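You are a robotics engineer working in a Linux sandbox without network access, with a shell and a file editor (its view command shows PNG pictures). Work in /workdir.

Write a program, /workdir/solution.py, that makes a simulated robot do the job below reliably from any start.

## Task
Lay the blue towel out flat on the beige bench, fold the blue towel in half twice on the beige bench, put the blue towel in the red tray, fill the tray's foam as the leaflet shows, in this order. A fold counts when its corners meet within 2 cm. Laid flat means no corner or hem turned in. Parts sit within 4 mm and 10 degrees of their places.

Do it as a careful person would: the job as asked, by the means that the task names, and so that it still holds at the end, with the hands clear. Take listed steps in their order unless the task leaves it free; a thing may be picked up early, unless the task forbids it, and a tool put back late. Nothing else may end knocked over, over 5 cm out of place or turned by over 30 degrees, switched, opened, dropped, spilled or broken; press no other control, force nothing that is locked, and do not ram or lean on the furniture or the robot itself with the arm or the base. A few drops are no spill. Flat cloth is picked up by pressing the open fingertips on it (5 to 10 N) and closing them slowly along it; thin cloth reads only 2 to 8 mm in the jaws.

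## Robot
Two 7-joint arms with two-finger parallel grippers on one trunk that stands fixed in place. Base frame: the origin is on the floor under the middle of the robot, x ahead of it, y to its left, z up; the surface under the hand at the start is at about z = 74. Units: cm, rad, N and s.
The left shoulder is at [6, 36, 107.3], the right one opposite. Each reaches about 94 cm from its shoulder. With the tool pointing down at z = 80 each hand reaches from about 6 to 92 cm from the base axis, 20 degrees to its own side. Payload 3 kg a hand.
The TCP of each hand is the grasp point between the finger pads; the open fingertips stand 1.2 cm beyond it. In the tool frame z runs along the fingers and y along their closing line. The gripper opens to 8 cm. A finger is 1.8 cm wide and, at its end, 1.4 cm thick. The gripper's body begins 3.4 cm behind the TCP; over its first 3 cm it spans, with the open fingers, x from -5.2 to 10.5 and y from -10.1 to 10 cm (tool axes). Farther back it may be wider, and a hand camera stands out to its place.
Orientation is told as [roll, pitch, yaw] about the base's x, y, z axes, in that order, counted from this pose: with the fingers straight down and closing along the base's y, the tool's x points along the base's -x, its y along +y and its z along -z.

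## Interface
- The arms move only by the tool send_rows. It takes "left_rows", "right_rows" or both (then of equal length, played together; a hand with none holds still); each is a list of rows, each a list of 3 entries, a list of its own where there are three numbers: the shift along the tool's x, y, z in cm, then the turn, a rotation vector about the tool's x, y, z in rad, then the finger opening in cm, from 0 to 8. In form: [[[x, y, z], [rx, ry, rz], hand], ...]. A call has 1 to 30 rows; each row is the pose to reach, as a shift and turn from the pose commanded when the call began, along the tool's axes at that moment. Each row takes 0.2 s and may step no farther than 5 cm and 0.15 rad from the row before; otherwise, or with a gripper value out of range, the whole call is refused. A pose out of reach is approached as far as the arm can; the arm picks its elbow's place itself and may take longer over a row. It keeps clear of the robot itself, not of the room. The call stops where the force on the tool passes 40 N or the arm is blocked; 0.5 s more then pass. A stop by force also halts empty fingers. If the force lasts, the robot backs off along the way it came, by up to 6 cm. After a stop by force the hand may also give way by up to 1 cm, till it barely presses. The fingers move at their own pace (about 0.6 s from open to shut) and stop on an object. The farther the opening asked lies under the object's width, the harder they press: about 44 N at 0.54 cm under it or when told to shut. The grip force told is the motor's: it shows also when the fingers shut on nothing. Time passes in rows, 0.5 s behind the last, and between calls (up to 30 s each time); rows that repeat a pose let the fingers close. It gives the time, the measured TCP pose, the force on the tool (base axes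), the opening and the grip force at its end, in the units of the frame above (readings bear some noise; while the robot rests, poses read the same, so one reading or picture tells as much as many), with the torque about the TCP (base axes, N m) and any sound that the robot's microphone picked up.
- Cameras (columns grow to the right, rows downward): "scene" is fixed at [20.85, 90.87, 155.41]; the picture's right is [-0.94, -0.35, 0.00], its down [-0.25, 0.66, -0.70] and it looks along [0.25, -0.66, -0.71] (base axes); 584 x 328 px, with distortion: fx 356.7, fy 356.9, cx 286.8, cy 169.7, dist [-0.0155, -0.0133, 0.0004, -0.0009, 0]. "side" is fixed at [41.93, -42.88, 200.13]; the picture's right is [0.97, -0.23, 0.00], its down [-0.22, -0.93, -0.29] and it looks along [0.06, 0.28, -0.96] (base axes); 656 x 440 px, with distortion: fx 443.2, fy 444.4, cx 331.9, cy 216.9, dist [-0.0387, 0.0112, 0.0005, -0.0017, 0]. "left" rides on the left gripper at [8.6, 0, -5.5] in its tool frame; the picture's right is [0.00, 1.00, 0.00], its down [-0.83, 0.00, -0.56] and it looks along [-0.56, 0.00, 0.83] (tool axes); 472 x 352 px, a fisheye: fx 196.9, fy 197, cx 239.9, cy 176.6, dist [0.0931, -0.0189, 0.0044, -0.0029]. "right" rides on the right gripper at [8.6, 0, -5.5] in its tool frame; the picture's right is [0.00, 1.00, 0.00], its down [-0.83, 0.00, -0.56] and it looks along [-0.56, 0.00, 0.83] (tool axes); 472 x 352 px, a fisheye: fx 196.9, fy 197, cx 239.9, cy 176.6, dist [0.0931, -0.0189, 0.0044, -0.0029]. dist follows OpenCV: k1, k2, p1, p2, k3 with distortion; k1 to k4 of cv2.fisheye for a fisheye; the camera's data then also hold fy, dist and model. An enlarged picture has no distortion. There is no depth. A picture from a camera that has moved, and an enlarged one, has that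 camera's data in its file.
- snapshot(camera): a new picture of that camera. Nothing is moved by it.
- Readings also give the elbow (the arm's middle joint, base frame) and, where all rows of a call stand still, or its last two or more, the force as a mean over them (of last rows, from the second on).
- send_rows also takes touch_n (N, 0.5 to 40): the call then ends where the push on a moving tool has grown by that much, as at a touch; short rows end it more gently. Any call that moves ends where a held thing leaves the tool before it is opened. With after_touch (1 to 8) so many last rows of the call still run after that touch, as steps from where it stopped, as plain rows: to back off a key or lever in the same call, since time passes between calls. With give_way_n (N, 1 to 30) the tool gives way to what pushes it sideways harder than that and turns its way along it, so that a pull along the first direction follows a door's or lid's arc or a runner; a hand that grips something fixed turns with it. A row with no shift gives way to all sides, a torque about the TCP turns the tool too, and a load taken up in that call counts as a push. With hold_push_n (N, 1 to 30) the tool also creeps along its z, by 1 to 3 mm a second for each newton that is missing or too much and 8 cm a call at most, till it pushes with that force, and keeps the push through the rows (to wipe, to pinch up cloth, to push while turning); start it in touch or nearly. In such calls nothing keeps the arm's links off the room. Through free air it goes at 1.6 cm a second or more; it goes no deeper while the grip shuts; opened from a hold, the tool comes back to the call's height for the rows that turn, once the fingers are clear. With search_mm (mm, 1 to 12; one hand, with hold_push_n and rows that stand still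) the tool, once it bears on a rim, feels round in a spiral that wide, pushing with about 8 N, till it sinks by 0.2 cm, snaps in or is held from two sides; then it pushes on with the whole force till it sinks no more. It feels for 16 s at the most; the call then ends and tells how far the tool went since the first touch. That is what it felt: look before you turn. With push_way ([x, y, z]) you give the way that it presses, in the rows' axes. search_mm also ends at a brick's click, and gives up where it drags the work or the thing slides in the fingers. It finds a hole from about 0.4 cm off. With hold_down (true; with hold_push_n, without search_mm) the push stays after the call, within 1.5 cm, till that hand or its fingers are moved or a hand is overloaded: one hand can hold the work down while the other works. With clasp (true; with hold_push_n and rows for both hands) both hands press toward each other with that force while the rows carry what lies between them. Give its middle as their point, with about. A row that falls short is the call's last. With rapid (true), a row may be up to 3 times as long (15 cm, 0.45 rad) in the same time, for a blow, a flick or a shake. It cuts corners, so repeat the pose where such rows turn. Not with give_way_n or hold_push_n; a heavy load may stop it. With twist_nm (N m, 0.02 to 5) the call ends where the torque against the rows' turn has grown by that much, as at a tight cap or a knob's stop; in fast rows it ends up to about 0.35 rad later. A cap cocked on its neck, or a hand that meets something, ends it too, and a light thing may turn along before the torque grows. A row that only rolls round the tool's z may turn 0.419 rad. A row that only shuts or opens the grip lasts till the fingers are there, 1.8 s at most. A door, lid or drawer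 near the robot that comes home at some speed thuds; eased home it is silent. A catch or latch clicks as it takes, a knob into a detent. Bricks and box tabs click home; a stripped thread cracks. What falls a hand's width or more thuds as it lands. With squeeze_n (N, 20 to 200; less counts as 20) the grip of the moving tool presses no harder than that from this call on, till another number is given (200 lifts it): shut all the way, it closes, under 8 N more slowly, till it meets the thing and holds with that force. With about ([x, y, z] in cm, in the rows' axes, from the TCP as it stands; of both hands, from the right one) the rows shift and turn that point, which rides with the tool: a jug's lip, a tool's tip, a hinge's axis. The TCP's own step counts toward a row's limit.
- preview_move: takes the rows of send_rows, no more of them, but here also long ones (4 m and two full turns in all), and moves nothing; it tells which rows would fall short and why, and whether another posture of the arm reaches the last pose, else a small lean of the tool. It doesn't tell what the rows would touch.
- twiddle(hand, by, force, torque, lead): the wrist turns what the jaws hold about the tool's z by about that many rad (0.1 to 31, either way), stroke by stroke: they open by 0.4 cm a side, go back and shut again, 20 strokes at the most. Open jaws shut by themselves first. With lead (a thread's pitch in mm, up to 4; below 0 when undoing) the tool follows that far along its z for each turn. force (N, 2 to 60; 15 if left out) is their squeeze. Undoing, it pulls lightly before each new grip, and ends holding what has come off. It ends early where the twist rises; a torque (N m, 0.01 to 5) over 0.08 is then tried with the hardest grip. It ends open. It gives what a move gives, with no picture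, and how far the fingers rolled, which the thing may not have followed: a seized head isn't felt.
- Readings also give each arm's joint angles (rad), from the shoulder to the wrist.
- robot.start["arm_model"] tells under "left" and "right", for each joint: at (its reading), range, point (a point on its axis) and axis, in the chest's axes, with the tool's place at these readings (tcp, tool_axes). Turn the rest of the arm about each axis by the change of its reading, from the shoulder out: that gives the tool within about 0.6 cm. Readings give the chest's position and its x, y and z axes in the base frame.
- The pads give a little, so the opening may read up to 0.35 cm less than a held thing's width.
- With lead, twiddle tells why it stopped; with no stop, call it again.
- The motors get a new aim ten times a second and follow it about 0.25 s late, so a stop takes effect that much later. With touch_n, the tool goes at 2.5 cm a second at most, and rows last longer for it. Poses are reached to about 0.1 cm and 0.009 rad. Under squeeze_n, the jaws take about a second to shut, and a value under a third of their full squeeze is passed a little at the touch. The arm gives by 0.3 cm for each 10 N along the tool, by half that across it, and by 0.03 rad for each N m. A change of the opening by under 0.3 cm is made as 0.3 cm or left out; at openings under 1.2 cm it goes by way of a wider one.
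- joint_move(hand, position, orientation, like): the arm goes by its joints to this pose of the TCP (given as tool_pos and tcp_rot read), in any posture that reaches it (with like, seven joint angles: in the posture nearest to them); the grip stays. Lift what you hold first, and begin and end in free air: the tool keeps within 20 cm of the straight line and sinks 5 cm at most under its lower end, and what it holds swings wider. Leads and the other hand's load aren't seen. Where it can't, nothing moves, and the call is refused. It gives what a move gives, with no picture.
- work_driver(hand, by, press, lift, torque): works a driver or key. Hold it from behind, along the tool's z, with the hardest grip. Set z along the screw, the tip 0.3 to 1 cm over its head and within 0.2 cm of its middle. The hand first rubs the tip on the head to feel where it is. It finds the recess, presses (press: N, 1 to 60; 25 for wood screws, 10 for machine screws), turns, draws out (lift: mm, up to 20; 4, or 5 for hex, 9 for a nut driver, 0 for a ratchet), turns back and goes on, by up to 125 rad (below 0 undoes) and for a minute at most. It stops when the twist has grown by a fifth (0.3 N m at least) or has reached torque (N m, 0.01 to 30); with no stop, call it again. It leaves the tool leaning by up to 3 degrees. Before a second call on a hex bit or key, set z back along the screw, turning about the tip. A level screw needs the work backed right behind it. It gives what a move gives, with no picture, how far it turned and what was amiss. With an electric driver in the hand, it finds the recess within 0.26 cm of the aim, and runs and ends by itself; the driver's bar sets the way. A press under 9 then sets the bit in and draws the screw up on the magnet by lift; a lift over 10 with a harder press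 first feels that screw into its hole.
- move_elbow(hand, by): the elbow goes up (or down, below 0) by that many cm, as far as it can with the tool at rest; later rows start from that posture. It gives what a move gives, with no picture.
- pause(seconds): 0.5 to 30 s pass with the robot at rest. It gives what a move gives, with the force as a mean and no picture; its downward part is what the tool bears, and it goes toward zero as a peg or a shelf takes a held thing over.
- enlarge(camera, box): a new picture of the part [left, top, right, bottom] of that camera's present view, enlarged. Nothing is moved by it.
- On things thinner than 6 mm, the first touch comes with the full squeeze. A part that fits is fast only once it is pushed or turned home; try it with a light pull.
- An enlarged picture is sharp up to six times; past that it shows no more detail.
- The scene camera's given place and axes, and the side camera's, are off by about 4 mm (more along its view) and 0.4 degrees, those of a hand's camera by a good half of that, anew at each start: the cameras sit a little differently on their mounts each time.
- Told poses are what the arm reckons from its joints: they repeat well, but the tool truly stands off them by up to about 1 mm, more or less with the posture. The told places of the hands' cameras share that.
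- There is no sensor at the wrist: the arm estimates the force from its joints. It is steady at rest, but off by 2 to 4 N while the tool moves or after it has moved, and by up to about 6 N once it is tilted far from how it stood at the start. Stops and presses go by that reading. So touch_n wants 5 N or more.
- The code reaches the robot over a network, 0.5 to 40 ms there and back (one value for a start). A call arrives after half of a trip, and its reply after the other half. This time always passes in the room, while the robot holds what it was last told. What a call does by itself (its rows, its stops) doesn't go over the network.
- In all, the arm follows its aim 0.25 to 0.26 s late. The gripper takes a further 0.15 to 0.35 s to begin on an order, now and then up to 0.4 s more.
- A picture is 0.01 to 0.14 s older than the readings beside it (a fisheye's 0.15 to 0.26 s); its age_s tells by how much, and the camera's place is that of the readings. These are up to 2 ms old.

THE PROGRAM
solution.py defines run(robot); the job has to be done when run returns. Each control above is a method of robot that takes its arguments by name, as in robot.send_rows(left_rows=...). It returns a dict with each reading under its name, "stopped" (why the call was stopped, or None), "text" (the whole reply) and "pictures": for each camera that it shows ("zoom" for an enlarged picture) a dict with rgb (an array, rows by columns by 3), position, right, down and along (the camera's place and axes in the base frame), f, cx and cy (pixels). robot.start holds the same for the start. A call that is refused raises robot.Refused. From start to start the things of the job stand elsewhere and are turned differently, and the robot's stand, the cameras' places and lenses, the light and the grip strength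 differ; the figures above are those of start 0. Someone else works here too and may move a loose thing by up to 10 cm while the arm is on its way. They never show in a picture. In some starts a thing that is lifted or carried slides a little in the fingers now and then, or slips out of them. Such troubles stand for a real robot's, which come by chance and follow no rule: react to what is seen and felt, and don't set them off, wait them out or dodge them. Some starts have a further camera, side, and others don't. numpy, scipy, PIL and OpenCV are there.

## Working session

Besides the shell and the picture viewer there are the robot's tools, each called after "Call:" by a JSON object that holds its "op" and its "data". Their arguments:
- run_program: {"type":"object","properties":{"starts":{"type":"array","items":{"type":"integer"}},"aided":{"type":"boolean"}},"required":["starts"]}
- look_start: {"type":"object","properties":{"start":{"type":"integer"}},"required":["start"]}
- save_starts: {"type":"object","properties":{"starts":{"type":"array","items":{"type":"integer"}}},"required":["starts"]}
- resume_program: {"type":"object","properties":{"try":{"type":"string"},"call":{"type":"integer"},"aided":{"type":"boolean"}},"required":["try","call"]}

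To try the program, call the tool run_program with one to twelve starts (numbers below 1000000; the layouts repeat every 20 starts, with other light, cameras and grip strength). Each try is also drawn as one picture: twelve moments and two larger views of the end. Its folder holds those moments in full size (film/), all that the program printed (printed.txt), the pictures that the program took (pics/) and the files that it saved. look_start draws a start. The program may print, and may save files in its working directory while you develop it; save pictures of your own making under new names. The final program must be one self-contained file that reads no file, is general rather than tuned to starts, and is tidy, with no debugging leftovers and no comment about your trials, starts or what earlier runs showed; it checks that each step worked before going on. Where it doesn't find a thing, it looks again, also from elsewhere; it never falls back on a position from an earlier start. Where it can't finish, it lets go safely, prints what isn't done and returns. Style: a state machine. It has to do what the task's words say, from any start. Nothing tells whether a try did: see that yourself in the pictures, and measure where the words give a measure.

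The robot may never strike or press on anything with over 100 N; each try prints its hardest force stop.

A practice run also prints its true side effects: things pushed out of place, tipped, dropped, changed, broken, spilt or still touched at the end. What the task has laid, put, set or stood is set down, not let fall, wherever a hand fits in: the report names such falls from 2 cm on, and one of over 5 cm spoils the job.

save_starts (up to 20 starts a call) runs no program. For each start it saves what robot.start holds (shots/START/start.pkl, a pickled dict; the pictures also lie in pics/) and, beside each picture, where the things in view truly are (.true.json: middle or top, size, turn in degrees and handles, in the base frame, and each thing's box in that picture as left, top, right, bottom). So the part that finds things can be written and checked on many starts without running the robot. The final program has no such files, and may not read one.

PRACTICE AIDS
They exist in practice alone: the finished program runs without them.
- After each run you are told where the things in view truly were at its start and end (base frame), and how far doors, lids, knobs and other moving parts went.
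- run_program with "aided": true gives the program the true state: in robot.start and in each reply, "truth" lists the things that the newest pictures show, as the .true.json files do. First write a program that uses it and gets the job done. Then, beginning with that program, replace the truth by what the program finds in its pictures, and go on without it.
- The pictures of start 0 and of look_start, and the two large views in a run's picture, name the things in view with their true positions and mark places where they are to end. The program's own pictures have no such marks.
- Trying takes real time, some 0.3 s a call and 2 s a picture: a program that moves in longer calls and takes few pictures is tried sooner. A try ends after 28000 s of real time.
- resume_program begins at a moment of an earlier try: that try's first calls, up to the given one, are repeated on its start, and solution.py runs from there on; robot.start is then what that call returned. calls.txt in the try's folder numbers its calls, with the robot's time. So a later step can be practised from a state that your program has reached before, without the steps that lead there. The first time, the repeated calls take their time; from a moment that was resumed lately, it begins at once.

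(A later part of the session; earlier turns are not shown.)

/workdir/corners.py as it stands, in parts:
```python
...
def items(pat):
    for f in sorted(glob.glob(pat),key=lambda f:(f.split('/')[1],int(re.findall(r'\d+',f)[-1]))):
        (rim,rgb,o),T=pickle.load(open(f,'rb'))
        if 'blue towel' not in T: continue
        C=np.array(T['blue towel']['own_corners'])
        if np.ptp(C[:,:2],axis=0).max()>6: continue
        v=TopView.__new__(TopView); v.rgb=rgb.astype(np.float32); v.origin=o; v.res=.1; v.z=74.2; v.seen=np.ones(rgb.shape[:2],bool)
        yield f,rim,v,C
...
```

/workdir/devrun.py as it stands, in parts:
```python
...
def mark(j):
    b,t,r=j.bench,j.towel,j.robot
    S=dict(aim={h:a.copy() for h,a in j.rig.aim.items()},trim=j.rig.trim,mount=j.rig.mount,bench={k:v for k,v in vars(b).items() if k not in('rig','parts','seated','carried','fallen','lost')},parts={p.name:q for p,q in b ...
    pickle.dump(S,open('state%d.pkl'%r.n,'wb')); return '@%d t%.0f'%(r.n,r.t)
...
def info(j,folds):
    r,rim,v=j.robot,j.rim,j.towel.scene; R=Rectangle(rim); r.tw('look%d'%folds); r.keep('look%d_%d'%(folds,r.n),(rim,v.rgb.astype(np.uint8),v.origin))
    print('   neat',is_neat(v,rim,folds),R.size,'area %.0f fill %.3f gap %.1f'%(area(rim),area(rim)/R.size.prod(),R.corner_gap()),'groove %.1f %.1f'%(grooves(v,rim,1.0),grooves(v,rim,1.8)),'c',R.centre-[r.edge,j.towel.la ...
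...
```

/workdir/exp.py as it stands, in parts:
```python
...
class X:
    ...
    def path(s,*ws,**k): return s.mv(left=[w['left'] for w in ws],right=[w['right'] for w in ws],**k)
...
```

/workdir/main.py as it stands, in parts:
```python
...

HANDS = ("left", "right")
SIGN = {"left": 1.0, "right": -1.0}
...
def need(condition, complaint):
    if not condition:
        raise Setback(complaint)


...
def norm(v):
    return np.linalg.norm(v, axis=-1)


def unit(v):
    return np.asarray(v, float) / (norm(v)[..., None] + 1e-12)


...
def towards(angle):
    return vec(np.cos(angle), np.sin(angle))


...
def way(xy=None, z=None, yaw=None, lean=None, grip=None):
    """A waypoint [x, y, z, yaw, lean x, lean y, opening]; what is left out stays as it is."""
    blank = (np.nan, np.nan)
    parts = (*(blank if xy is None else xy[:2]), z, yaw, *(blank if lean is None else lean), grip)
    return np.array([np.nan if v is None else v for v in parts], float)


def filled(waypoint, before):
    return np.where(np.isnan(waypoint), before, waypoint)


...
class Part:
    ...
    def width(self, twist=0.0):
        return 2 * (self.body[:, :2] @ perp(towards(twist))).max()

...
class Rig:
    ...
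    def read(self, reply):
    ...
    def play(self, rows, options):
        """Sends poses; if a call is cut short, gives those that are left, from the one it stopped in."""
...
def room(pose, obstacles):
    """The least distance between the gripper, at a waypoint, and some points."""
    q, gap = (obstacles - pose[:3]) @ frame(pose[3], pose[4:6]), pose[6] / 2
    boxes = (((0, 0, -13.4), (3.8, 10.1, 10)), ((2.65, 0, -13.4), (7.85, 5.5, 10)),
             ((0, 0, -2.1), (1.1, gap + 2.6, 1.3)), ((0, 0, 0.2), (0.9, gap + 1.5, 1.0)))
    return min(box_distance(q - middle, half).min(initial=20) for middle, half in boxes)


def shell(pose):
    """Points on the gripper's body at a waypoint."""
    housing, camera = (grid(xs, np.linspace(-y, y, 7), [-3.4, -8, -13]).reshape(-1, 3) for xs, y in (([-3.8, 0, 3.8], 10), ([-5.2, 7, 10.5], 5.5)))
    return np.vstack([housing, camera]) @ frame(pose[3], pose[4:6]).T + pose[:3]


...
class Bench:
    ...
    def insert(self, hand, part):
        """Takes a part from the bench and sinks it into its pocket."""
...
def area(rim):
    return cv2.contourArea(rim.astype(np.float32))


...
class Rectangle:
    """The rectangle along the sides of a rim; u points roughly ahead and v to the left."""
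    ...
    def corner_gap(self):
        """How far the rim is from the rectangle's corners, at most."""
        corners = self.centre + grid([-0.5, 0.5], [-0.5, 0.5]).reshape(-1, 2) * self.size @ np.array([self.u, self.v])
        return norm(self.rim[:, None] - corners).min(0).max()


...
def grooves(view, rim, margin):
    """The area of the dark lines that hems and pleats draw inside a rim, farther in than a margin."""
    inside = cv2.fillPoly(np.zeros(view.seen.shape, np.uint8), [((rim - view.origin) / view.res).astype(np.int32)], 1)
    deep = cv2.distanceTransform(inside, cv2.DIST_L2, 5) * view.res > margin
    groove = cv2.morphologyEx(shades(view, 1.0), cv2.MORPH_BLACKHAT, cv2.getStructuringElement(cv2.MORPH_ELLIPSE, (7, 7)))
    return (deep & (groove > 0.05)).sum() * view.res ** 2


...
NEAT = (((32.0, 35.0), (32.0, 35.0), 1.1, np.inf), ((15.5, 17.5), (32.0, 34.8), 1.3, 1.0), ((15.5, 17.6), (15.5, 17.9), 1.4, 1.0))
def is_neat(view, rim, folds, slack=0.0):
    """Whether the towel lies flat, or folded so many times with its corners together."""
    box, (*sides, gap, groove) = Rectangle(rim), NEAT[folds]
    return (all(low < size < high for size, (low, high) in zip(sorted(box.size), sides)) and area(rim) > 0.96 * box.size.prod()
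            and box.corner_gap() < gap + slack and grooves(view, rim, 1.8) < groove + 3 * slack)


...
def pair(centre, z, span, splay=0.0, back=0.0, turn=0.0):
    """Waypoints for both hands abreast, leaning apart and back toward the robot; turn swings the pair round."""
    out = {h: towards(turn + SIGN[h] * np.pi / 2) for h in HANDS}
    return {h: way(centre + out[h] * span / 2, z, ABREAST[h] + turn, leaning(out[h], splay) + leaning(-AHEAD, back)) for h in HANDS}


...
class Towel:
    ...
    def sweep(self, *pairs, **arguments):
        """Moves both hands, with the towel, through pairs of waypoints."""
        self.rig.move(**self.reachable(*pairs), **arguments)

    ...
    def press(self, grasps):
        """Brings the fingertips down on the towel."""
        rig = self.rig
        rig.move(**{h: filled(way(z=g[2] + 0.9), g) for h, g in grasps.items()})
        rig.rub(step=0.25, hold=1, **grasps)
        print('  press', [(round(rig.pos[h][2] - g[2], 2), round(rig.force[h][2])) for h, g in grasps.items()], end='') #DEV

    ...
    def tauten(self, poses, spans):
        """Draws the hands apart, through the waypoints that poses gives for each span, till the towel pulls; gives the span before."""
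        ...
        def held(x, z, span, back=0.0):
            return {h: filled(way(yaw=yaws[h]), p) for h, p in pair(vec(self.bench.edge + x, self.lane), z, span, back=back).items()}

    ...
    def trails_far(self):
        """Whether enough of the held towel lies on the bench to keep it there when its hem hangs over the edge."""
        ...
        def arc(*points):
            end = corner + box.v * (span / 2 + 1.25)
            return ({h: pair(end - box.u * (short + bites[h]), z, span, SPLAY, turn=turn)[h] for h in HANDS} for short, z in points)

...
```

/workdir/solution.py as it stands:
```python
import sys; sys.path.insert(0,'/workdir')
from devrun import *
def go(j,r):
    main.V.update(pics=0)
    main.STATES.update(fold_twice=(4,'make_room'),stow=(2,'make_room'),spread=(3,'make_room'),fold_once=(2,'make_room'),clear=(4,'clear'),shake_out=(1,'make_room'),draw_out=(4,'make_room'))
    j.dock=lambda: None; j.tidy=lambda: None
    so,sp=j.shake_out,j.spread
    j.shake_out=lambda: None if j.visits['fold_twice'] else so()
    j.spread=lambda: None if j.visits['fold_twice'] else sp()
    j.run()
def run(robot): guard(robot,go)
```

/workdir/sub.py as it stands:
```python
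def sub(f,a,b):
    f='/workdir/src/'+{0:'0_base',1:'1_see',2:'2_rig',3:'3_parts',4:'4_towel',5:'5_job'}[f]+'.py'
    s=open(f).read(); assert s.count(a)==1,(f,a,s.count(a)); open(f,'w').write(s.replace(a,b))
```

```bash
cd /workdir; cat > tmp/e97.py <<'EOF'
import sys; sys.path.insert(0,'/workdir')
from sub import sub
# 1
sub(4,'''        shut = rig.width["right"]
''','')
sub(4,'need(shut + rig.width["right"] > 0.56 or misses > 2,','need(rig.width["right"] > 0.245 or misses > 2,')
# 2
sub(4,'arc((1.0, 79.2), (-0.5, 77.4))','arc((1.5, 79.2), (0, 77.4))')
# 3
sub(5,'''        for _ in range(2):
            u = towards(turn''','''        for least in (1.4, 1.8):
            u = towards(turn''')
sub(5,'''            if not short:
''','''            if short < least:
''')
# 4
sub(4,'((15.5, 17.6), (15.5, 17.9), 1.4, 1.0))','((15.5, 17.6), (15.5, 18.4), 1.9, 1.0))')
sub(4,'''    box, (*sides, gap, groove) = Rectangle(rim), NEAT[folds]
''','''    box, (*sides, gap, groove) = Rectangle(rim), NEAT[folds]
    hemmed = rim - np.outer(np.maximum((rim - box.centre) @ box.v - 3.3, 0), box.v) if folds == 2 else rim
''')
sub(4,'grooves(view, rim, 1.8) < groove + 3 * slack','grooves(view, hemmed, 1.8) < groove + 3 * slack')
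# 5
sub(4,'TRAIL = ((0, 91.2), (1, 88.2), (5, 85.7), (13.7, 78.5), (17.2, 76.6))','TRAIL = ((1, 91), (2.5, 89.9), (6.5, 88.8), (11, 85), (15.7, 78.8), (19.2, 76.6))')
sub(4,'start = goal - forward * 11','start = goal - forward * 13')
sub(4,'pair(middle + (start - middle) * k, 93, span - 0.3','pair(middle + (start - middle) * k, 94, span - 0.3')
sub(4,'overswing = pair(start, 93,','overswing = pair(start, 94,')
sub(4,'self.sweep(*swing, turn=0.1, hold=3)','self.sweep(*swing, turn=0.1, hold=6)')
# 6
sub(2,'''def stretch_of(hand, pose):''','''def apart(poses):
    """The least distance between the two grippers at a pair of waypoints."""
    return min(room(poses["left"], shell(poses["right"])), room(poses["right"], shell(poses["left"])))


def parted(poses):
    """A pair of waypoints, moved away from each other as far as the grippers need."""
    out = np.pad(unit(poses["left"][:2] - poses["right"][:2]), (0, 5)) / 4
    while apart(poses) < 1.2:
        poses = {h: pose + SIGN[h] * out for h, pose in poses.items()}
    return poses


def stretch_of(hand, pose):''')
sub(4,'''                apart = min(room(left[1], shell(right[1])), room(right[1], shell(left[1])))
                if apart > 1.5 and''','''                if apart(grasps) > 1.5 and''')
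sub(4,'''        self.sweep({h: way(g[:2] + unit(middle - g[:2]) * 1.5 * (norm(middle - g[:2]) > 12), 86) for h, g in grasps.items()}, held(22, 109, 19))
        span = self.tauten(lambda s: held(22, 109, s), (20, 22.5, 24.5, 26, 27, 28, 29, 30))
''','''        raised = {h: filled(way(g[:2] + unit(middle - g[:2]) * 1.5 * (norm(middle - g[:2]) > 12), 86, grip=0), g) for h, g in grasps.items()}
        hung = {h: filled(p, raised[h]) for h, p in held(22, 109, 19).items()}
        lifting = [parted({h: raised[h] + (hung[h] - raised[h]) * k for h in HANDS}) for k in np.linspace(0, 1, 5)]
        self.sweep(*lifting)
        slack = norm(lifting[-1]["left"][:2] - lifting[-1]["right"][:2]) + 0.5
        span = self.tauten(lambda s: held(22, 109, s), (slack, *(s for s in (22.5, 24.5, 26, 27, 28, 29, 30) if s > slack + 1)))
''')
sub(4,'if span > 21 and self.trails_far()','if span > slack and self.trails_far()')
sub(2,'need("its limit" in self.text and not jolted and max(norm(self.force[h]) for h in rest) < 12, "a move was cut short")',
'''passing = "its limit at 40" in self.text and "hand on" not in self.text and max(norm(self.force[h]) for h in rest) < 12
                need(passing and not jolted, "a move was cut short")''')
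# 7
sub(2,'''going on from where a passing jolt stopped it."""
        rows = self.rows(paths, step, hold=hold)
        for _ in range(8):
            rows = self.play(self.rows(rows, 4.5), options)
            if not rows or "stopped in" not in self.text or max(norm(self.force[h]) for h in rows) > 25:
                return
''','''going on more lightly from where a passing jolt stopped it."""
        rows = self.rows(paths, step, hold=hold)
        for jolts in range(8):
            rows = self.play(self.rows(rows, 4.5), options)
            if not rows or "stopped in" not in self.text or max(norm(self.force[h]) for h in rows) > 25:
                return
            rows = {h: poses + 0.07 * np.eye(7)[2] * (jolts < 3 and f"({h} hand)" in self.text) for h, poses in rows.items()}
''')
sub(4,'''            self.press(grasps)
            closing =''','''            self.press(grasps)
            grasps = {h: filled(way(z=g[2] + 0.1 * (rig.force[h][2] > 18)), g) for h, g in grasps.items()}
            closing =''')
# 8
sub(5,'''                print('>>', state, self.mark()) #DEV
''','''                print(f"State: {state}")
''')
sub(5,'''        self.info(folds) #DEV
''','''        print('  look', folds, np.round(Rectangle(self.rim).size, 1), 'at', np.round(Rectangle(self.rim).centre - [self.bench.edge, self.towel.lane], 1), 'area %.0f gap %.1f groove %.1f' % (area(self.rim), Rectangle(self.rim).corner_gap(), grooves(self.towel.scene, self.rim, 1.8)), is_neat(self.towel.scene, self.rim, folds)) #DEV
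''')
sub(2,'''        for h, p in poses.items():
            self.aim[h] = self.measured''','''        if cut: print('   !!', ' / '.join(x for x in self.text.split('\\n') if any(k in x for k in ('stopped', 'short', 'leant')))[:190]) #DEV
        for h, p in poses.items():
            self.aim[h] = self.measured''')
sub(4,''', 'edge %.2f' % (self.bench.edge - self.rig.robot.edge))''',')')
EOF
python tmp/e97.py
sed -i '/V.get(/d; /^V = dict/d; /DBG/d' src/*.py
cat > build.py <<'EOF'
import glob,sys,re
src='\n\n'.join(open(f).read().rstrip()+'\n' for f in sorted(glob.glob('/workdir/src/*.py')))
open('/workdir/main.py','w').write(src)
if 'final' in sys.argv:
    out=''.join(l for l in src.splitlines(True) if '#DEV' not in l and 'DBG' not in l)
    open('/workdir/solution.py','w').write(out)
if 'diag' in sys.argv:
    open('/workdir/solution.py','w').write(src.replace('HANDS = ("left", "right")','np.set_printoptions(precision=2, suppress=True, legacy="1.25", linewidth=200)\nHANDS = ("left", "right")'))
EOF
python build.py final; python -m py_compile solution.py; grep -n 'self.preview\|rig.preview\|robot.tw\|robot.o\b\|robot.edge\|\.mark(' solution.py main.py | cut -c1-150; python - <<'EOF'
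import ast,re,builtins
s=open('/workdir/solution.py').read(); t=ast.parse(s)
names=[n.id for n in ast.walk(t) if isinstance(n,ast.Name) and isinstance(n.ctx,ast.Load)]+[n.attr for n in ast.walk(t) if isinstance(n,ast.Attribute) and isinstance(n.ctx,ast.Load)]
defs=set(n.name for n in ast.walk(t) if isinstance(n,(ast.FunctionDef,ast.ClassDef)))|set(n.id for n in ast.walk(t) if isinstance(n,ast.Name) and isinstance(n.ctx,ast.Store))|set(a.asname or a.name for n in ast.walk(t) if isinstance(n,(ast.Import,ast.ImportFrom)) for a in n.names)|set(n.attr for n in ast.walk(t) if isinstance(n,ast.Attribute) and isinstance(n.ctx,ast.Store))
print('unused',sorted(d for d in defs if d not in names))
args=set(n.arg for n in ast.walk(t) if isinstance(n,ast.arg))
print('undefined',set(n.id for n in ast.walk(t) if isinstance(n,ast.Name) and isinstance(n.ctx,ast.Load))-defs-args-set(dir(builtins)))
EOF
python - <<'EOF'
import sys; sys.path.insert(0,'/workdir')
from main import *
for yl,yr in((-1.57,1.57),(0,0),(0,1.57),(-.4,.4)):
    p=parted({'left':way((50,9.5),109,yl,(0,0),0),'right':way((50,-9.5),109,yr,(0,0),0)}); print(p['left'][1]-p['right'][1])
r={'a':[np.zeros(7),np.ones(7)]}; print(r['a']+0.07*np.eye(7)[2]*True)
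EOF
```

```text
main.py:441:        self.preview = self.robot.preview_move(**rows)["text"] #DEV
main.py:442:        return "fall short" not in self.preview #DEV
main.py:1477:            print('not', turn, self.rig.preview[:300]) #DEV
main.py:1499:            print('   no', weight, rig.preview[:200].replace('\n', ' ')) #DEV
main.py:1515:            print('   not', like[0], ahead, rig.joints['right'], rig.preview[:150].replace('\n', ' ')) #DEV
unused ['LEFT', '_', '__init__', 'assess', 'even_out', 'fill', 'make_room', 'seat', 'settle', 'tidy']
undefined {'trouble'}
19.0
21.499999999999876
19.0
22.9999999999998
[[0.   0.   0.07 0.   0.   0.   0.  ]
 [1.   1.   1.07 1.   1.   1.   1.  ]]
```

```bash
cd /workdir; cat > tmp/e97b.py <<'EOF'
import sys; sys.path.insert(0,'/workdir')
from sub import sub
sub(0,'AHEAD, LEFT = vec(1, 0), vec(0, 1)','AHEAD = vec(1, 0)')
sub(0,'''def need(condition''','''MISFITS = (ValueError, IndexError, cv2.error)     # what the fits raise on an outline that makes no sense


def need(condition''')
sub(5,'''            except (Setback, self.robot.Refused) as trouble:
''','''            except (Setback, self.robot.Refused, *MISFITS) as trouble:
                if isinstance(trouble, MISFITS): print(__import__('traceback').format_exc()) #DEV
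''')
sub(5,'''                print(f"State: {state}")
''','''                print(__import__('time').strftime('%M:%S', __import__('time').gmtime()), end=' ') #DEV
                if __import__('time').strftime('%H%M', __import__('time').gmtime()) > 'STOPAT': print('OUT OF TIME'); return #DEV
                print(f"State: {state}")
''')
sub(4,'''        self.centre, self.apex = box.centre + box.u * 8.3, box.centre + box.v * 8.3
''','''        self.centre = box.centre + box.u * 8.3
''')
sub(4,'''        print('  jut %.2f' ''','''        self.apex = box.centre + box.v * 8.3
        print('  jut %.2f' ''')
EOF
python tmp/e97b.py
sed -i "s/src.replace('HANDS/src.replace('STOPAT',sys.argv[-1]).replace('HANDS/" build.py
python build.py diag 0534; python -m py_compile solution.py; grep -n "OUT OF TIME" solution.py; grep -n "apex" solution.py
```

```text
1667:                if __import__('time').strftime('%H%M', __import__('time').gmtime()) > '0534': print('OUT OF TIME'); return #DEV
1223:        self.centre = self.lane = self.scene = self.hint = self.apex = None
1558:        self.apex = box.centre + box.v * 8.3
1603:        u, v = max(product((box.u, -box.u), (box.v, -box.v)), key=lambda sides: sum(sides) @ (self.apex - box.centre))
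1616:            self.apex = rig.pos["right"][:2]
```

Call:
{"op": "run_program", "data": {"starts": [341,342,345,347,354,357]}}

```text
start 341: the program ran to its end; ended at 544 s after 264 calls; force stops 1, the hardest at 40 N; side effects: none; picture: runs/097_start341/film.png
truly, at the start (base frame, cm): blue towel middle [62.0, 3.3, 75.8], its own corners [[64.2, 6.7, 74.1], [72.8, 3.4, 75.8], [69.5, -7.6, 74.1], [48.6, 8.6, 74.1]], 34% lying open; beige bench top [59.8, 3.0, 74.0], turned -90.0 degrees; red tray top [63.0, -29.0, 74.4], turned -90.0 degrees; grease tin middle [46.9, 33.7, 75.8], turned 107.0 degrees; oil bottle middle [42.2, 18.0, 78.3], turned 103.0 degrees; threadlock bottle middle [58.0, 27.6, 77.5], turned 133.0 degrees; bit case middle [41.3, 51.6, 76.1], turned -82.0 degrees; earplug case middle [40.9, 25.0, 76.0], turned -16.0 degrees; air coupling middle [65.9, 10.8, 76.1], turned -74.0 degrees; leaflet middle [76.6, 40.8, 88.3], turned -91.0 degrees; red tray middle [56.5, -29.0, 75.5], turned -90.0 degrees
truly, at the end (base frame, cm): blue towel middle [64.4, -29.4, 74.9], its own corners [[57.8, -21.2, 75.3], [57.9, -20.1, 74.5], [57.6, -20.2, 74.7], [57.1, -20.7, 75.1]], 26% lying open; beige bench top [59.8, 3.0, 74.0], turned -90.0 degrees; red tray top [63.2, -29.2, 74.4], turned -92.0 degrees; grease tin middle [44.0, -21.6, 76.2], turned 69.0 degrees; oil bottle middle [43.0, -36.0, 78.7], turned 60.0 degrees; threadlock bottle middle [42.7, -28.9, 77.9], turned 81.0 degrees; bit case middle [49.3, -28.3, 76.5], turned 88.0 degrees; earplug case middle [49.7, -20.9, 76.4], turned -2.0 degrees; air coupling middle [49.0, -36.3, 76.5], turned 134.0 degrees; leaflet middle [76.6, 40.8, 88.3], turned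 -91.0 degrees; red tray middle [56.7, -29.0, 75.5], turned -92.0 degrees
ven_out
  short [0.0, 0.0]
48:56 State: stow
   tow posture [ 0.73  0.34 -0.1   1.91  0.05  0.89  1.72]
  press [(0.13, 7)]   !! stopped in row 1 (right hand): the force on the tool passed its limit at 40 N (the readings are from after the stop); the commanded pose is now the measured one
 lifted [0.38]
  look 2 [16.9 16.8] at [ 29.3 -31.4] area 282 gap 1.1 groove 0.0 True
  inside -0.1 groove 0.0
51:16 State: settle
  short [0.0, 0.0]
51:16 State: dock
  fallen air [59.   51.88 74.    1.18] 0.52 False
  fallen air [58.91 51.82 74.    1.13] 0.71 False
gauge [ 56.7  -10.09  -0.02  -0.11  -0.07  -0.05  -0.    -0.     0.01] 0.025
52:34 State: fill
  fallen oil [57.05 36.5  74.    1.5 ] 0.51 False
  fallen air [59.71 40.82 74.   -2.72] 0.50 False
  fallen oil [54.84 37.9  74.    0.84] 0.51 False
  fallen air [56.11 41.34 74.   -0.68] 0.51 False
take l oil 1.2 [57.9 40.7 78.3  1.1 -0.6  0.3] -2.4    !! stopped in row 14 (left hand): the force on the tool changed by as much as was asked; the commanded pose now lies on the row's line, as far along as the tool got
in [-0.15  0.07 -0.02] 3.1 53:37 State: seat
seat [-0.05  0.05]
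53:38 State: fill
  fallen ear [42.26 28.36 74.   -1.87] 0.53 False
take l gre 0.5 [46.9 33.6 77.4 -0.2  0.   0. ] -0.8    !! stopped in row 14 (left hand): the force on the tool changed by as much as was asked; the commanded pose now lies on the row's line, as far along as the tool got
in [ 0.06 -0.01  0.  ] 4.8 54:23 State: seat
seat [-0.08  0.04]
54:25 State: fill
take l bit 2.1 [41.4 51.5 77.4  1.7 -0.  -0. ] -1.6    !! stopped in row 14 (left hand): the force on the tool changed by as much as was asked; the commanded pose now lies on the row's line, as far along as the tool got
in [-0.01 -0.06  0.03] 2.17 55:17 State: seat
seat [ 0.02 -0.1 ]
55:18 State: fill
take l thr 0.6 [58.1 27.4 78.4 -0.2  0.   0. ] -1.1 in [-0.01 -0.01 -0.14] 2.19 55:59 State: seat
seat [-0.09 -0.08]
56:01 State: fill
  fallen air [58.56 54.58 74.   -0.63] 0.59 False
take l air 0.9 [60.  53.5 77.5 -0.6 -0.2 -0.2] -3.7    !! stopped in row 14 (left hand): the force on the tool changed by as much as was asked; the commanded pose now lies on the row's line, as far along as the tool got
in [ 0.03  0.05 -0.13] 1.99 56:59 State: seat
seat [ 0.03 -0.04]
57:00 State: fill
  fallen ear [37.25 25.97 74.   -0.27] 0.52 False
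take l ear 0.6 [40.9 24.9 78.2 -0.3  0.   0. ] -0.0 in [ 0.04  0.   -0.3 ] 2.52 57:26 State: seat
seat [-0.15 -0.11]
57:27 State: tidy
The job is done.

start 342: the program ran to its end; ended at 189 s after 160 calls; force stops 0; side effects: none; picture: runs/097_start342/film.png
truly, at the start (base frame, cm): blue towel middle [59.9, 1.6, 75.9], its own corners [[63.9, 3.6, 74.1], [69.9, -1.8, 76.3], [63.1, -9.8, 74.1], [48.5, 10.3, 74.1]], 33% lying open; beige bench top [64.7, 8.0, 74.0], turned -90.0 degrees; red tray top [68.0, -24.0, 74.4], turned -90.0 degrees; grease tin middle [46.7, 27.1, 75.8], turned 143.0 degrees; oil bottle middle [66.3, 23.7, 78.3], turned 120.0 degrees; threadlock bottle middle [51.2, 35.4, 77.5], turned 131.0 degrees; bit case middle [60.3, 52.2, 76.1], turned 139.0 degrees; earplug case middle [58.2, 38.8, 76.0], turned -3.0 degrees; air coupling middle [59.1, 27.8, 76.1], turned 54.0 degrees; leaflet middle [81.4, 46.5, 88.3], turned -90.0 degrees; red tray middle [61.5, -24.0, 75.5], turned -90.0 degrees
truly, at the end (base frame, cm): blue towel middle [59.9, 1.6, 75.9], its own corners [[63.9, 3.6, 74.1], [69.9, -1.8, 76.3], [63.1, -9.8, 74.1], [48.5, 10.3, 74.1]], 33% lying open; beige bench top [64.7, 8.0, 74.0], turned -90.0 degrees; red tray top [68.0, -24.0, 74.4], turned -90.0 degrees; grease tin middle [46.7, 27.1, 75.8], turned 143.0 degrees; oil bottle middle [47.4, 48.4, 78.3], turned -111.0 degrees; threadlock bottle middle [51.2, 35.4, 77.5], turned 131.0 degrees; bit case middle [60.3, 52.2, 76.1], turned 139.0 degrees; earplug case middle [58.2, 38.8, 76.0], turned -3.0 degrees; air coupling middle [57.6, 33.3, 75.1], turned 17.0 degrees; leaflet middle [81.4, 46.5, 88.3], turned -90.0 degrees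; red tray middle [61.5, -24.0, 75.5], turned -90.0 degrees
n air [58.37 31.33 74.    1.88] 0.67 True
  fallen ear [58.13 34.81 74.    1.49] 0.51 False
  fallen air [58.29 31.3  74.    1.87] 0.87 True
Setback in 'clear': no room to take the fallen air coupling
39:42 State: clear
  fallen ear [58.12 34.73 74.    1.48] 0.52 False
  fallen air [58.38 31.28 74.    1.87] 0.76 True
  fallen ear [58.12 34.81 74.    1.49] 0.52 False
  fallen ear [58.08 34.79 74.    1.47] 0.52 False
  fallen air [58.38 31.33 74.    1.88] 0.68 True
  fallen ear [58.15 34.78 74.    1.49] 0.51 False
  fallen air [58.25 31.33 74.    1.87] 0.87 True
Setback in 'clear': no room to take the fallen air coupling
40:05 State: clear
  fallen ear [58.06 34.9  74.    1.48] 0.52 False
  fallen air [58.3  31.44 74.    1.87] 0.75 True
  fallen ear [58.21 34.81 74.    1.51] 0.52 False
  fallen ear [58.12 34.79 74.    1.48] 0.52 False
  fallen air [58.36 31.33 74.    1.87] 0.67 True
  fallen ear [58.13 34.8  74.    1.49] 0.51 False
  fallen air [58.31 31.35 74.    1.87] 0.87 True
Setback in 'clear': no room to take the fallen air coupling
40:28 State: clear
  fallen ear [58.1  34.89 74.    1.49] 0.52 False
  fallen air [58.3  31.43 74.    1.87] 0.76 True
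  fallen ear [58.1  34.81 74.    1.49] 0.52 False
  fallen ear [58.08 34.8  74.    1.48] 0.52 False
  fallen air [58.34 31.33 74.    1.87] 0.67 True
  fallen ear [58.1  34.81 74.    1.49] 0.52 False
  fallen air [58.29 31.32 74.    1.87] 0.87 True
Setback in 'clear': no room to take the fallen air coupling
40:51 State: clear
  fallen ear [57.97 34.95 74.    1.47] 0.52 False
  fallen air [58.22 31.51 74.    1.87] 0.76 True
  fallen ear [58.13 34.82 74.    1.5 ] 0.52 False
  fallen ear [58.09 34.8  74.    1.48] 0.52 False
  fallen air [58.35 31.32 74.    1.87] 0.66 True
  fallen ear [58.14 34.8  74.    1.49] 0.52 False
  fallen ear [58.05 34.95 74.    1.52] 0.50 False
  fallen air [58.28 31.34 74.    1.87] 0.87 True
Setback in 'clear': no room to take the fallen air coupling
41:14 State: clear
  fallen ear [58.12 34.76 74.    1.49] 0.52 False
  fallen air [58.34 31.31 74.    1.87] 0.76 True
  fallen ear [58.11 34.8  74.    1.48] 0.52 False
  fallen ear [58.1  34.78 74.    1.48] 0.52 False
  fallen air [58.36 31.32 74.    1.87] 0.67 True
  fallen ear [58.12 34.78 74.    1.48] 0.51 False
  fallen air [58.31 31.28 74.    1.87] 0.87 True
Setback in 'clear': no room to take the fallen air coupling
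Giving up on 'clear'.
41:40 State: tidy
Not done: lay the towel flat; fold it twice; put it in the tray; fill the foam

start 345: the program ran to its end; ended at 587 s after 286 calls; force stops 0; side effects: none; picture: runs/097_start345/film.png
truly, at the start (base frame, cm): blue towel middle [55.8, -2.3, 76.1], its own corners [[59.2, -0.7, 74.1], [63.4, -9.7, 74.6], [55.9, -14.5, 74.1], [49.2, 9.0, 74.1]], 32% lying open; beige bench top [54.7, -2.0, 74.0], turned -90.0 degrees; red tray top [58.0, -34.0, 74.4], turned -90.0 degrees; grease tin middle [56.5, 39.7, 75.8], turned -161.0 degrees; oil bottle middle [50.9, 11.7, 78.3], turned 170.0 degrees; threadlock bottle middle [56.5, 15.8, 77.5], turned -7.0 degrees; bit case middle [41.1, 40.7, 76.1], turned 52.0 degrees; earplug case middle [44.5, 31.6, 76.0], turned -50.0 degrees; air coupling middle [34.5, 11.9, 76.1], turned -16.0 degrees; leaflet middle [70.4, 35.9, 88.3], turned -93.0 degrees; red tray middle [51.5, -34.0, 75.5], turned -90.0 degrees
truly, at the end (base frame, cm): blue towel middle [58.4, -32.6, 75.0], its own corners [[51.5, -23.6, 75.3], [53.3, -22.9, 74.5], [53.4, -22.9, 74.7], [50.2, -24.3, 74.7]], 27% lying open; beige bench top [54.7, -2.0, 74.0], turned -90.0 degrees; red tray top [58.2, -34.1, 74.4], turned -92.0 degrees; grease tin middle [38.8, -26.5, 76.2], turned 154.0 degrees; oil bottle middle [37.9, -41.0, 78.7], turned 96.0 degrees; threadlock bottle middle [37.7, -33.8, 77.9], turned -45.0 degrees; bit case middle [44.2, -33.1, 76.5], turned -91.0 degrees; earplug case middle [44.7, -25.8, 76.4], turned -2.0 degrees; air coupling middle [43.9, -41.2, 76.5], turned -19.0 degrees; leaflet middle [70.4, 35.9, 88.3], turned -93.0 degrees; red tray middle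 [51.7, -33.9, 75.5], turned -92.0 degrees
  1.22] 0.57 True
  fallen air [53.   52.43 74.   -2.87] 0.55 False
gauge [51.56 -9.65 -0.02 -0.17 -0.02  0.37 -0.   -0.    0.01] 0.019
52:43 State: fill
  fallen oil [46.9  50.04 74.    0.65] 0.50 False
  fallen air [52.28 50.85 74.    2.82] 0.52 False
take l oil 1.2 [50.8 52.  78.3  0.9 -0.5  0.4] -2.4    !! stopped in row 14 (left hand): the force on the tool changed by as much as was asked; the commanded pose now lies on the row's line, as far along as the tool got
in [-0.07 -0.02 -0.15] 3.1 53:41 State: seat
seat [-0.13  0.08]
53:42 State: fill
take l gre 0.5 [56.5 39.8 77.4 -0.   0.   0. ] -0.8    !! stopped in row 14 (left hand): the force on the tool changed by as much as was asked; the commanded pose now lies on the row's line, as far along as the tool got
in [ 0.03 -0.04 -0.09] 4.81 54:25 State: seat
seat [-0.19  0.02]
54:27 State: fill
take l bit 2.1 [41.1 40.8 77.4  0.9 -0.   0. ] -1.6    !! stopped in row 14 (left hand): the force on the tool changed by as much as was asked; the commanded pose now lies on the row's line, as far along as the tool got
in [-0.04 -0.03 -0.18] 2.17 55:20 State: seat
seat [-0.09  0.15]
55:21 State: fill
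take l thr 0.6 [53.8 22.9 78.4 -0.4  0.   0. ] -1.1    !! stopped in row 9 (left hand): the force on the tool changed by as much as was asked; the commanded pose now lies on the row's line, as far along as the tool got
in [0.02 0.1  1.59] 2.17    !! stopped in row 10 (left hand): it sank and bears again, or is held from two sides; the commanded pose is now the measured one
  search [ 0.23 -0.1  -0.17] [0.04 0.1  7.39] 2.17 56:10 State: seat
seat [-0.05  0.06]
56:11 State: fill
  fallen air [41.48 22.96 74.   -3.08] 0.53 False
take l air 0.9 [39.7 22.9 77.5 -3.1 -0.   0.3] -3.7    !! stopped in row 9 (left hand): the force on the tool changed by as much as was asked; the commanded pose now lies on the row's line, as far along as the tool got
in [-0.03  0.03  1.54] 2.0    !! stopped in row 10 (left hand): it sank and bears again, or is held from two sides; the commanded pose is now the measured one
  search [-0.29  0.22 -0.11] [-0.21  1.51  7.31] 2.0 57:13 State: seat
seat [-0.15  0.11]
57:15 State: fill
take l ear 0.6 [44.5 31.5 78.2 -0.9  0.   0. ] -0.0    !! stopped in row 14 (left hand): the force on the tool changed by as much as was asked; the commanded pose now lies on the row's line, as far along as the tool got
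in [-0.    0.02 -0.07] 2.52 57:48 State: seat
seat [-0.08 -0.01]
57:49 State: tidy
The job is done.

start 347: the program ran to its end; ended at 836 s after 425 calls; force stops 2, the hardest at 40 N; side effects: none; picture: runs/097_start347/film.png
truly, at the start (base frame, cm): blue towel middle [58.8, -5.0, 75.8], its own corners [[62.5, -4.6, 74.1], [67.1, -12.5, 75.4], [58.8, -17.3, 74.3], [51.8, 5.4, 74.1]], 32% lying open; beige bench top [59.7, -2.0, 74.0], turned -90.0 degrees; red tray top [63.0, -34.0, 74.4], turned -90.0 degrees; grease tin middle [49.9, 43.0, 75.8], turned 33.0 degrees; oil bottle middle [51.8, 16.9, 78.3], turned 7.0 degrees; threadlock bottle middle [54.1, 24.4, 77.5], turned 53.0 degrees; bit case middle [46.1, 10.9, 76.1], turned 75.0 degrees; earplug case middle [64.0, 15.6, 76.0], turned -155.0 degrees; air coupling middle [54.2, 9.3, 76.1], turned 110.0 degrees; leaflet middle [76.3, 35.8, 88.3], turned -90.0 degrees; red tray middle [56.5, -34.0, 75.5], turned -90.0 degrees
truly, at the end (base frame, cm): blue towel middle [63.0, -33.8, 75.1], its own corners [[53.6, -25.7, 74.5], [56.5, -25.2, 74.7], [56.9, -25.1, 74.5], [56.6, -27.2, 76.1]], 26% lying open; beige bench top [59.7, -2.0, 74.0], turned -90.0 degrees; red tray top [63.5, -34.2, 74.4], turned -92.0 degrees; grease tin middle [44.3, -26.5, 76.2], turned -27.0 degrees; oil bottle middle [43.3, -41.0, 78.7], turned -110.0 degrees; threadlock bottle middle [42.9, -33.9, 77.9], turned 12.0 degrees; bit case middle [49.5, -33.2, 76.5], turned 88.0 degrees; earplug case middle [50.0, -25.7, 76.4], turned 88.0 degrees; air coupling middle [49.2, -41.2, 76.5], turned 103.0 degrees; leaflet middle [76.3, 35.8, 88.3], turned -90.0 degrees; red tray middle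 [57.0, -34.0, 75.5], turned -92.0 degrees
 area 304 gap 0.7 groove 0.2 True
  short [1.1500000000000001, 0.0]
59:18 State: stow
   tow posture [ 0.69  0.28 -0.12  2.    0.04  0.86  1.66]
  press [(0.17, 4)]   !! stopped in row 2 (right hand): the force on the tool passed its limit at 40 N (the readings are from after the stop); the commanded pose is now the measured one
   !! stopped in row 2 (right hand): the force on the tool passed its limit at 40 N (the readings are from after the stop); the commanded pose is now the measured one
 lifted [0.47]
  look 2 [17.7 15.8] at [ 28.4 -30.1] area 279 gap 1.3 groove 0.3 True
  inside -1.3 groove 0.0
01:51 State: settle
  short [1.7500000000000007, 0.0]
  press [(0.24, 2)]  look 2 [18.1 16.3] at [ 27.6 -30.1] area 294 gap 1.0 groove 0.0 True
  short [1.1500000000000001, 0.0]
02:27 State: dock
gauge [56.79 -9.53 -0.03  0.08  0.16  0.08  0.   -0.    0.  ] 0.019
03:51 State: fill
  fallen oil [37.17 25.01 74.   -0.46] 0.50 False
  fallen air [41.71 24.8  74.   -2.23] 0.51 False
take l oil 1.2 [41.1 23.  78.3 -0.2  0.2  0.7] -2.4 in [-0.03 -0.03 -0.2 ] 3.12 04:37 State: seat
seat [-0.01  0.01]
04:38 State: fill
take l gre 0.5 [49.9 43.1 77.4  0.2 -0.   0. ] -0.8    !! stopped in row 14 (left hand): the force on the tool changed by as much as was asked; the commanded pose now lies on the row's line, as far along as the tool got
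in [-0.02  0.03 -0.14] 4.8 05:16 State: seat
seat [ 0.01 -0.02]
05:17 State: fill
take l bit 1.5 [57.3 34.  77.4 -1.6  0.  -0. ] -0.0    !! stopped in row 14 (left hand): the force on the tool changed by as much as was asked; the commanded pose now lies on the row's line, as far along as the tool got
in [-0.01  0.01 -0.05] 5.38 05:57 State: seat
seat [0.01 0.03]
05:58 State: fill
take l thr 0.6 [54.2 24.4 78.4 -0.4  0.   0. ] -1.1 in [ 0.01 -0.09 -0.17] 2.2 06:43 State: seat
seat [-0.12 -0.01]
06:45 State: fill
take l air 0.9 [43.3 36.1 77.5 -1.8 -0.3  0.1] -3.7 in [-0.04 -0.03 -0.24] 2.0 07:34 State: seat
seat [-0.02  0.03]
07:35 State: fill
take l ear 0.2 [59.9 44.1 77.4 -0.   0.   0. ] -1.6    !! stopped in row 9 (left hand): the force on the tool changed by as much as was asked; the commanded pose now lies on the row's line, as far along as the tool got
in [ 0.06 -0.04  1.51] 2.57    !! stopped in row 10 (left hand): it sank and bears again, or is held from two sides; the commanded pose is now the measured one
  search [-0.09 -0.21 -0.29] [-0.74  0.45  6.11] 2.57 08:48 State: seat
seat [0.21 0.1 ]
08:50 State: tidy
The job is done.

start 354: the program ran to its end; ended at 571 s after 302 calls; force stops 2, the hardest at 40 N; side effects: none; picture: runs/097_start354/film.png
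truly, at the start (base frame, cm): blue towel middle [61.0, 5.8, 76.0], its own corners [[63.7, 6.4, 74.4], [69.7, 1.3, 74.2], [65.2, -5.0, 74.1], [50.7, 15.3, 74.3]], 31% lying open; beige bench top [59.8, 3.0, 74.0], turned -90.0 degrees; red tray top [63.0, -29.0, 74.4], turned -90.0 degrees; grease tin middle [51.9, 40.5, 75.8], turned 171.0 degrees; oil bottle middle [41.1, 25.3, 78.3], turned 20.0 degrees; threadlock bottle middle [56.0, 31.1, 77.5], turned -148.0 degrees; bit case middle [40.4, 32.0, 76.1], turned -1.0 degrees; earplug case middle [58.9, 21.0, 76.0], turned 142.0 degrees; air coupling middle [49.1, 49.5, 76.1], turned 173.0 degrees; red tray middle [56.5, -29.0, 75.5], turned -90.0 degrees; leaflet middle [76.3, 36.4, 88.3], turned -89.0 degrees
truly, at the end (base frame, cm): blue towel middle [63.3, -28.1, 75.0], its own corners [[57.6, -20.1, 75.5], [55.8, -18.9, 74.5], [56.4, -19.1, 74.7], [56.3, -19.5, 75.8]], 24% lying open; beige bench top [59.8, 3.0, 74.0], turned -90.0 degrees; red tray top [62.8, -28.7, 74.4], turned -90.0 degrees; grease tin middle [43.3, -21.8, 76.2], turned 143.0 degrees; oil bottle middle [42.8, -36.3, 78.7], turned -105.0 degrees; threadlock bottle middle [42.4, -29.2, 77.9], turned 165.0 degrees; bit case middle [48.8, -28.4, 76.5], turned -90.0 degrees; earplug case middle [49.2, -20.8, 76.4], turned 91.0 degrees; air coupling middle [48.8, -36.3, 76.5], turned 28.0 degrees; leaflet middle [76.3, 36.4, 88.3], turned -89.0 degrees; red tray middle [56.3, -28.7, 75.5], turned -90.0 degrees
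False
  fallen ear [55.28 48.07 74.    0.01] 0.53 False
  fallen ear [55.28 47.99 74.    0.  ] 0.52 False
  fallen ear [55.25 47.98 74.    0.  ] 0.52 False
  fallen ear [55.29 47.99 74.    0.  ] 0.52 False
gauge [ 56.44 -10.1   -0.     0.07   0.14  -0.08  -0.     0.     0.01] 0.030
50:46 State: fill
  fallen oil [35.18 57.15 74.    0.31] 0.53 False
  fallen air [46.84 49.82 74.   -0.25] 0.73 True
take l oil 1.2 [39.2 58.1 78.3  0.8 -0.5  0.5] -2.4 in [-0.01  0.07 -0.09] 3.08 51:47 State: seat
seat [-0.12  0.14]
51:48 State: fill
  fallen ear [55.57 47.92 74.    0.06] 0.59 False
take l gre 0.5 [51.9 40.5 77.4 -0.3  0.   0. ] -0.8    !! stopped in row 14 (left hand): the force on the tool changed by as much as was asked; the commanded pose now lies on the row's line, as far along as the tool got
in [ 0.    0.07 -0.11] 4.75 52:28 State: seat
seat [-0.2   0.01]
52:29 State: fill
take l bit 2.1 [40.4 31.9 77.4 -0.   0.   0. ] -1.6 Setback in 'fill': the bit case is not in the fingers
52:47 State: dock
  fallen air [49.39 47.11 74.    1.57] 0.59 False
gauge [ 56.42 -10.01   0.01  -0.02  -0.01  -0.02   0.     0.    -0.01] 0.033
53:34 State: fill
take l bit 2.1 [47.  34.7 77.4  0.  -0.   0. ] -1.6 in [-0.02 -0.   -0.13] 2.17 54:22 State: seat
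seat [-0.09 -0.07]
54:23 State: fill
take l thr 0.6 [56.  31.  78.4 -0.2  0.   0. ] -1.0    !! stopped in row 14 (left hand): the force on the tool changed by as much as was asked; the commanded pose now lies on the row's line, as far along as the tool got
in [ 0.05 -0.02 -0.1 ] 2.2 55:01 State: seat
seat [-0.06 -0.03]
55:02 State: fill
  fallen air [50.68 47.23 74.    2.17] 0.52 False
take l air 0.9 [49.1 49.4 77.5 -1.1 -0.3 -0.1] -3.7    !! stopped in row 14 (left hand): the force on the tool changed by as much as was asked; the commanded pose now lies on the row's line, as far along as the tool got
in [ 0.04  0.01 -0.06] 2.05 55:48 State: seat
seat [-0.1  -0.06]
55:49 State: fill
  fallen ear [55.19 48.13 74.   -0.  ] 0.53 False
take l ear 0.6 [59.  48.1 78.2 -0.   0.   0. ] 0.0    !! stopped in row 10 (left hand): the force on the tool changed by as much as was asked; the commanded pose now lies on the row's line, as far along as the tool got
in [-0.15 -0.04  1.53] 2.51    !! stopped in row 10 (left hand): it sank and bears again, or is held from two sides; the commanded pose is now the measured one
  search [-0.15  0.03 -0.1 ] [-2.85  1.7   5.77] 2.51 56:40 State: seat
seat [0.03 0.03]
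56:41 State: tidy
The job is done.

start 357: the program ran to its end; ended at 1101 s after 665 calls; force stops 149, the hardest at 47 N; side effects: none; picture: runs/097_start357/film.png
truly, at the start (base frame, cm): blue towel middle [55.0, 3.4, 76.0], its own corners [[57.7, 6.4, 74.1], [66.2, 2.1, 75.9], [62.4, -7.3, 74.1], [41.3, 8.3, 74.1]], 34% lying open; beige bench top [49.8, 8.0, 74.0], turned -90.0 degrees; red tray top [53.0, -24.0, 74.4], turned -90.0 degrees; grease tin middle [48.9, 43.4, 75.8], turned 54.0 degrees; oil bottle middle [34.1, 40.8, 78.3], turned 172.0 degrees; threadlock bottle middle [39.1, 27.9, 77.5], turned -106.0 degrees; bit case middle [36.5, 50.0, 76.1], turned 0.0 degrees; earplug case middle [34.4, 31.3, 76.0], turned 15.0 degrees; air coupling middle [33.4, 14.4, 76.1], turned -70.0 degrees; leaflet middle [64.4, 44.8, 88.3], turned -84.0 degrees; red tray middle [46.5, -24.0, 75.5], turned -90.0 degrees
truly, at the end (base frame, cm): blue towel middle [53.7, -10.2, 75.0], its own corners [[45.9, -1.7, 74.7], [46.0, -1.6, 74.5], [46.5, -2.8, 75.5], [45.5, -2.7, 74.7]], 25% lying open; beige bench top [49.8, 8.0, 74.0], turned -90.0 degrees; red tray top [53.1, -9.5, 74.4], turned -91.0 degrees; grease tin middle [48.9, 43.4, 75.8], turned 54.0 degrees; oil bottle middle [34.1, 40.8, 78.3], turned 172.0 degrees; threadlock bottle middle [44.9, 33.0, 77.5], turned -98.0 degrees; bit case middle [36.5, 50.0, 76.1], turned 0.0 degrees; earplug case middle [34.4, 31.3, 76.0], turned 15.0 degrees; air coupling middle [46.0, 54.0, 76.1], turned -8.0 degrees; red tray middle [46.6, -9.5, 75.5], turned -91.0 degrees; cross brace middle [43.5, -74.0, 73.7], turned -90.0 degrees
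ow 1 (right hand): the force on the tool passed its limit at 40 N (the readings are from after the stop); the commanded pose is now the measured one
   !! stopped in row 1 (right hand): the force on the tool passed its limit at 40 N (the readings are from after the stop); the commanded pose is now the measured one
 lifted [0.0]
Setback in 'spread': a hand missed the towel
19:27 State: make_room
19:35 State: assess
  look 0 [31.9 31.5] at [17.4  0.4] area 995 gap 1.1 groove 0.2 False
19:45 State: spread
  hem 3.9 [array([30.4, 15.7,  1.1, -1.4,  0. ,  0. ]), array([ 32. , -13.4,   1.1,   1.5,  -0. ,   0. ])]
  press [(0.26, 4), (0.27, 7)]   !! stopped in row 3 (right hand): the held thing left the tool; the commanded pose is now the measured one
 lifted [0.19, 0.0]
  press [(0.39, 11)] lifted [0.24]
  span 29.0 [2 2 3 0 2 4 9]
  far left 462  far right 337
22:41 State: assess
  look 0 [25.  32.3] at [12.1 -0.2] area 808 gap 0.7 groove 0.0 False
22:51 State: draw_out
  press [(0.21, 5), (0.2, 8)] drawn [array([-2.7,  0.8,  5.2]), array([-4.7, -0.2,  7.2])] -14.13439496252984
23:19 State: assess
  look 0 [33.1 32.6] at [18.9 -0.2] area 1078 gap 0.6 groove 0.0 True
23:26 State: fold_once
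  place [1.6 2.7 1.6 2.3]
  press [(0.3, 7), (0.28, 20)]   !! stopped in row 1 (right hand): the force on the tool passed its limit at 40 N (the readings are from after the stop); the commanded pose is now the measured one
 lifted [0.28, 0.25]
  span 30.8 [1 1 1 4]
  look 1 [33.2 16.4] at [17.1 -0.5] area 548 gap 0.5 groove 0.0 True
26:46 State: fold_twice
  jut 1.20
  press [(0.31, 7), (0.2, 8)]  press [(0.24, 10)]   !! stopped in row 7 (left hand): the held thing left the tool; the commanded pose is now the measured one
   !! stopped in row 3 (left hand): the held thing left the tool; the commanded pose is now the measured one
 shut [0.35, 0.48] lifted [0.21, 0.33]
   bites {'left': 2.4, 'right': 2.5}
  corner [-0.71  0.76]
  look 2 [16.6 16.3] at [24.9 -3.2] area 270 gap 0.7 groove 0.0 True
30:06 State: even_out
  short [0.0, 0.0]
30:06 State: stow
   tow posture [ 0.77  0.22  0.03  2.09 -0.01  0.84  1.9 ]
  press [(0.35, 8)] lifted [0.31]
  look 2 [16.  16.1] at [ 28.4 -31.2] area 257 gap 1.0 groove 1.1 False
  inside -1.4 groove 0.9
33:08 State: settle
  short [0.0, 0.0]
33:08 State: dock
  fallen air [45.42 51.94 74.    1.2 ] 0.59 False
  fallen air [45.41 51.9  74.    1.21] 0.59 False
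gauge [46.48 -9.48 -0.01 -0.16  0.15  0.41  0.    0.   -0.01] 0.019
35:00 OUT OF TIME
```

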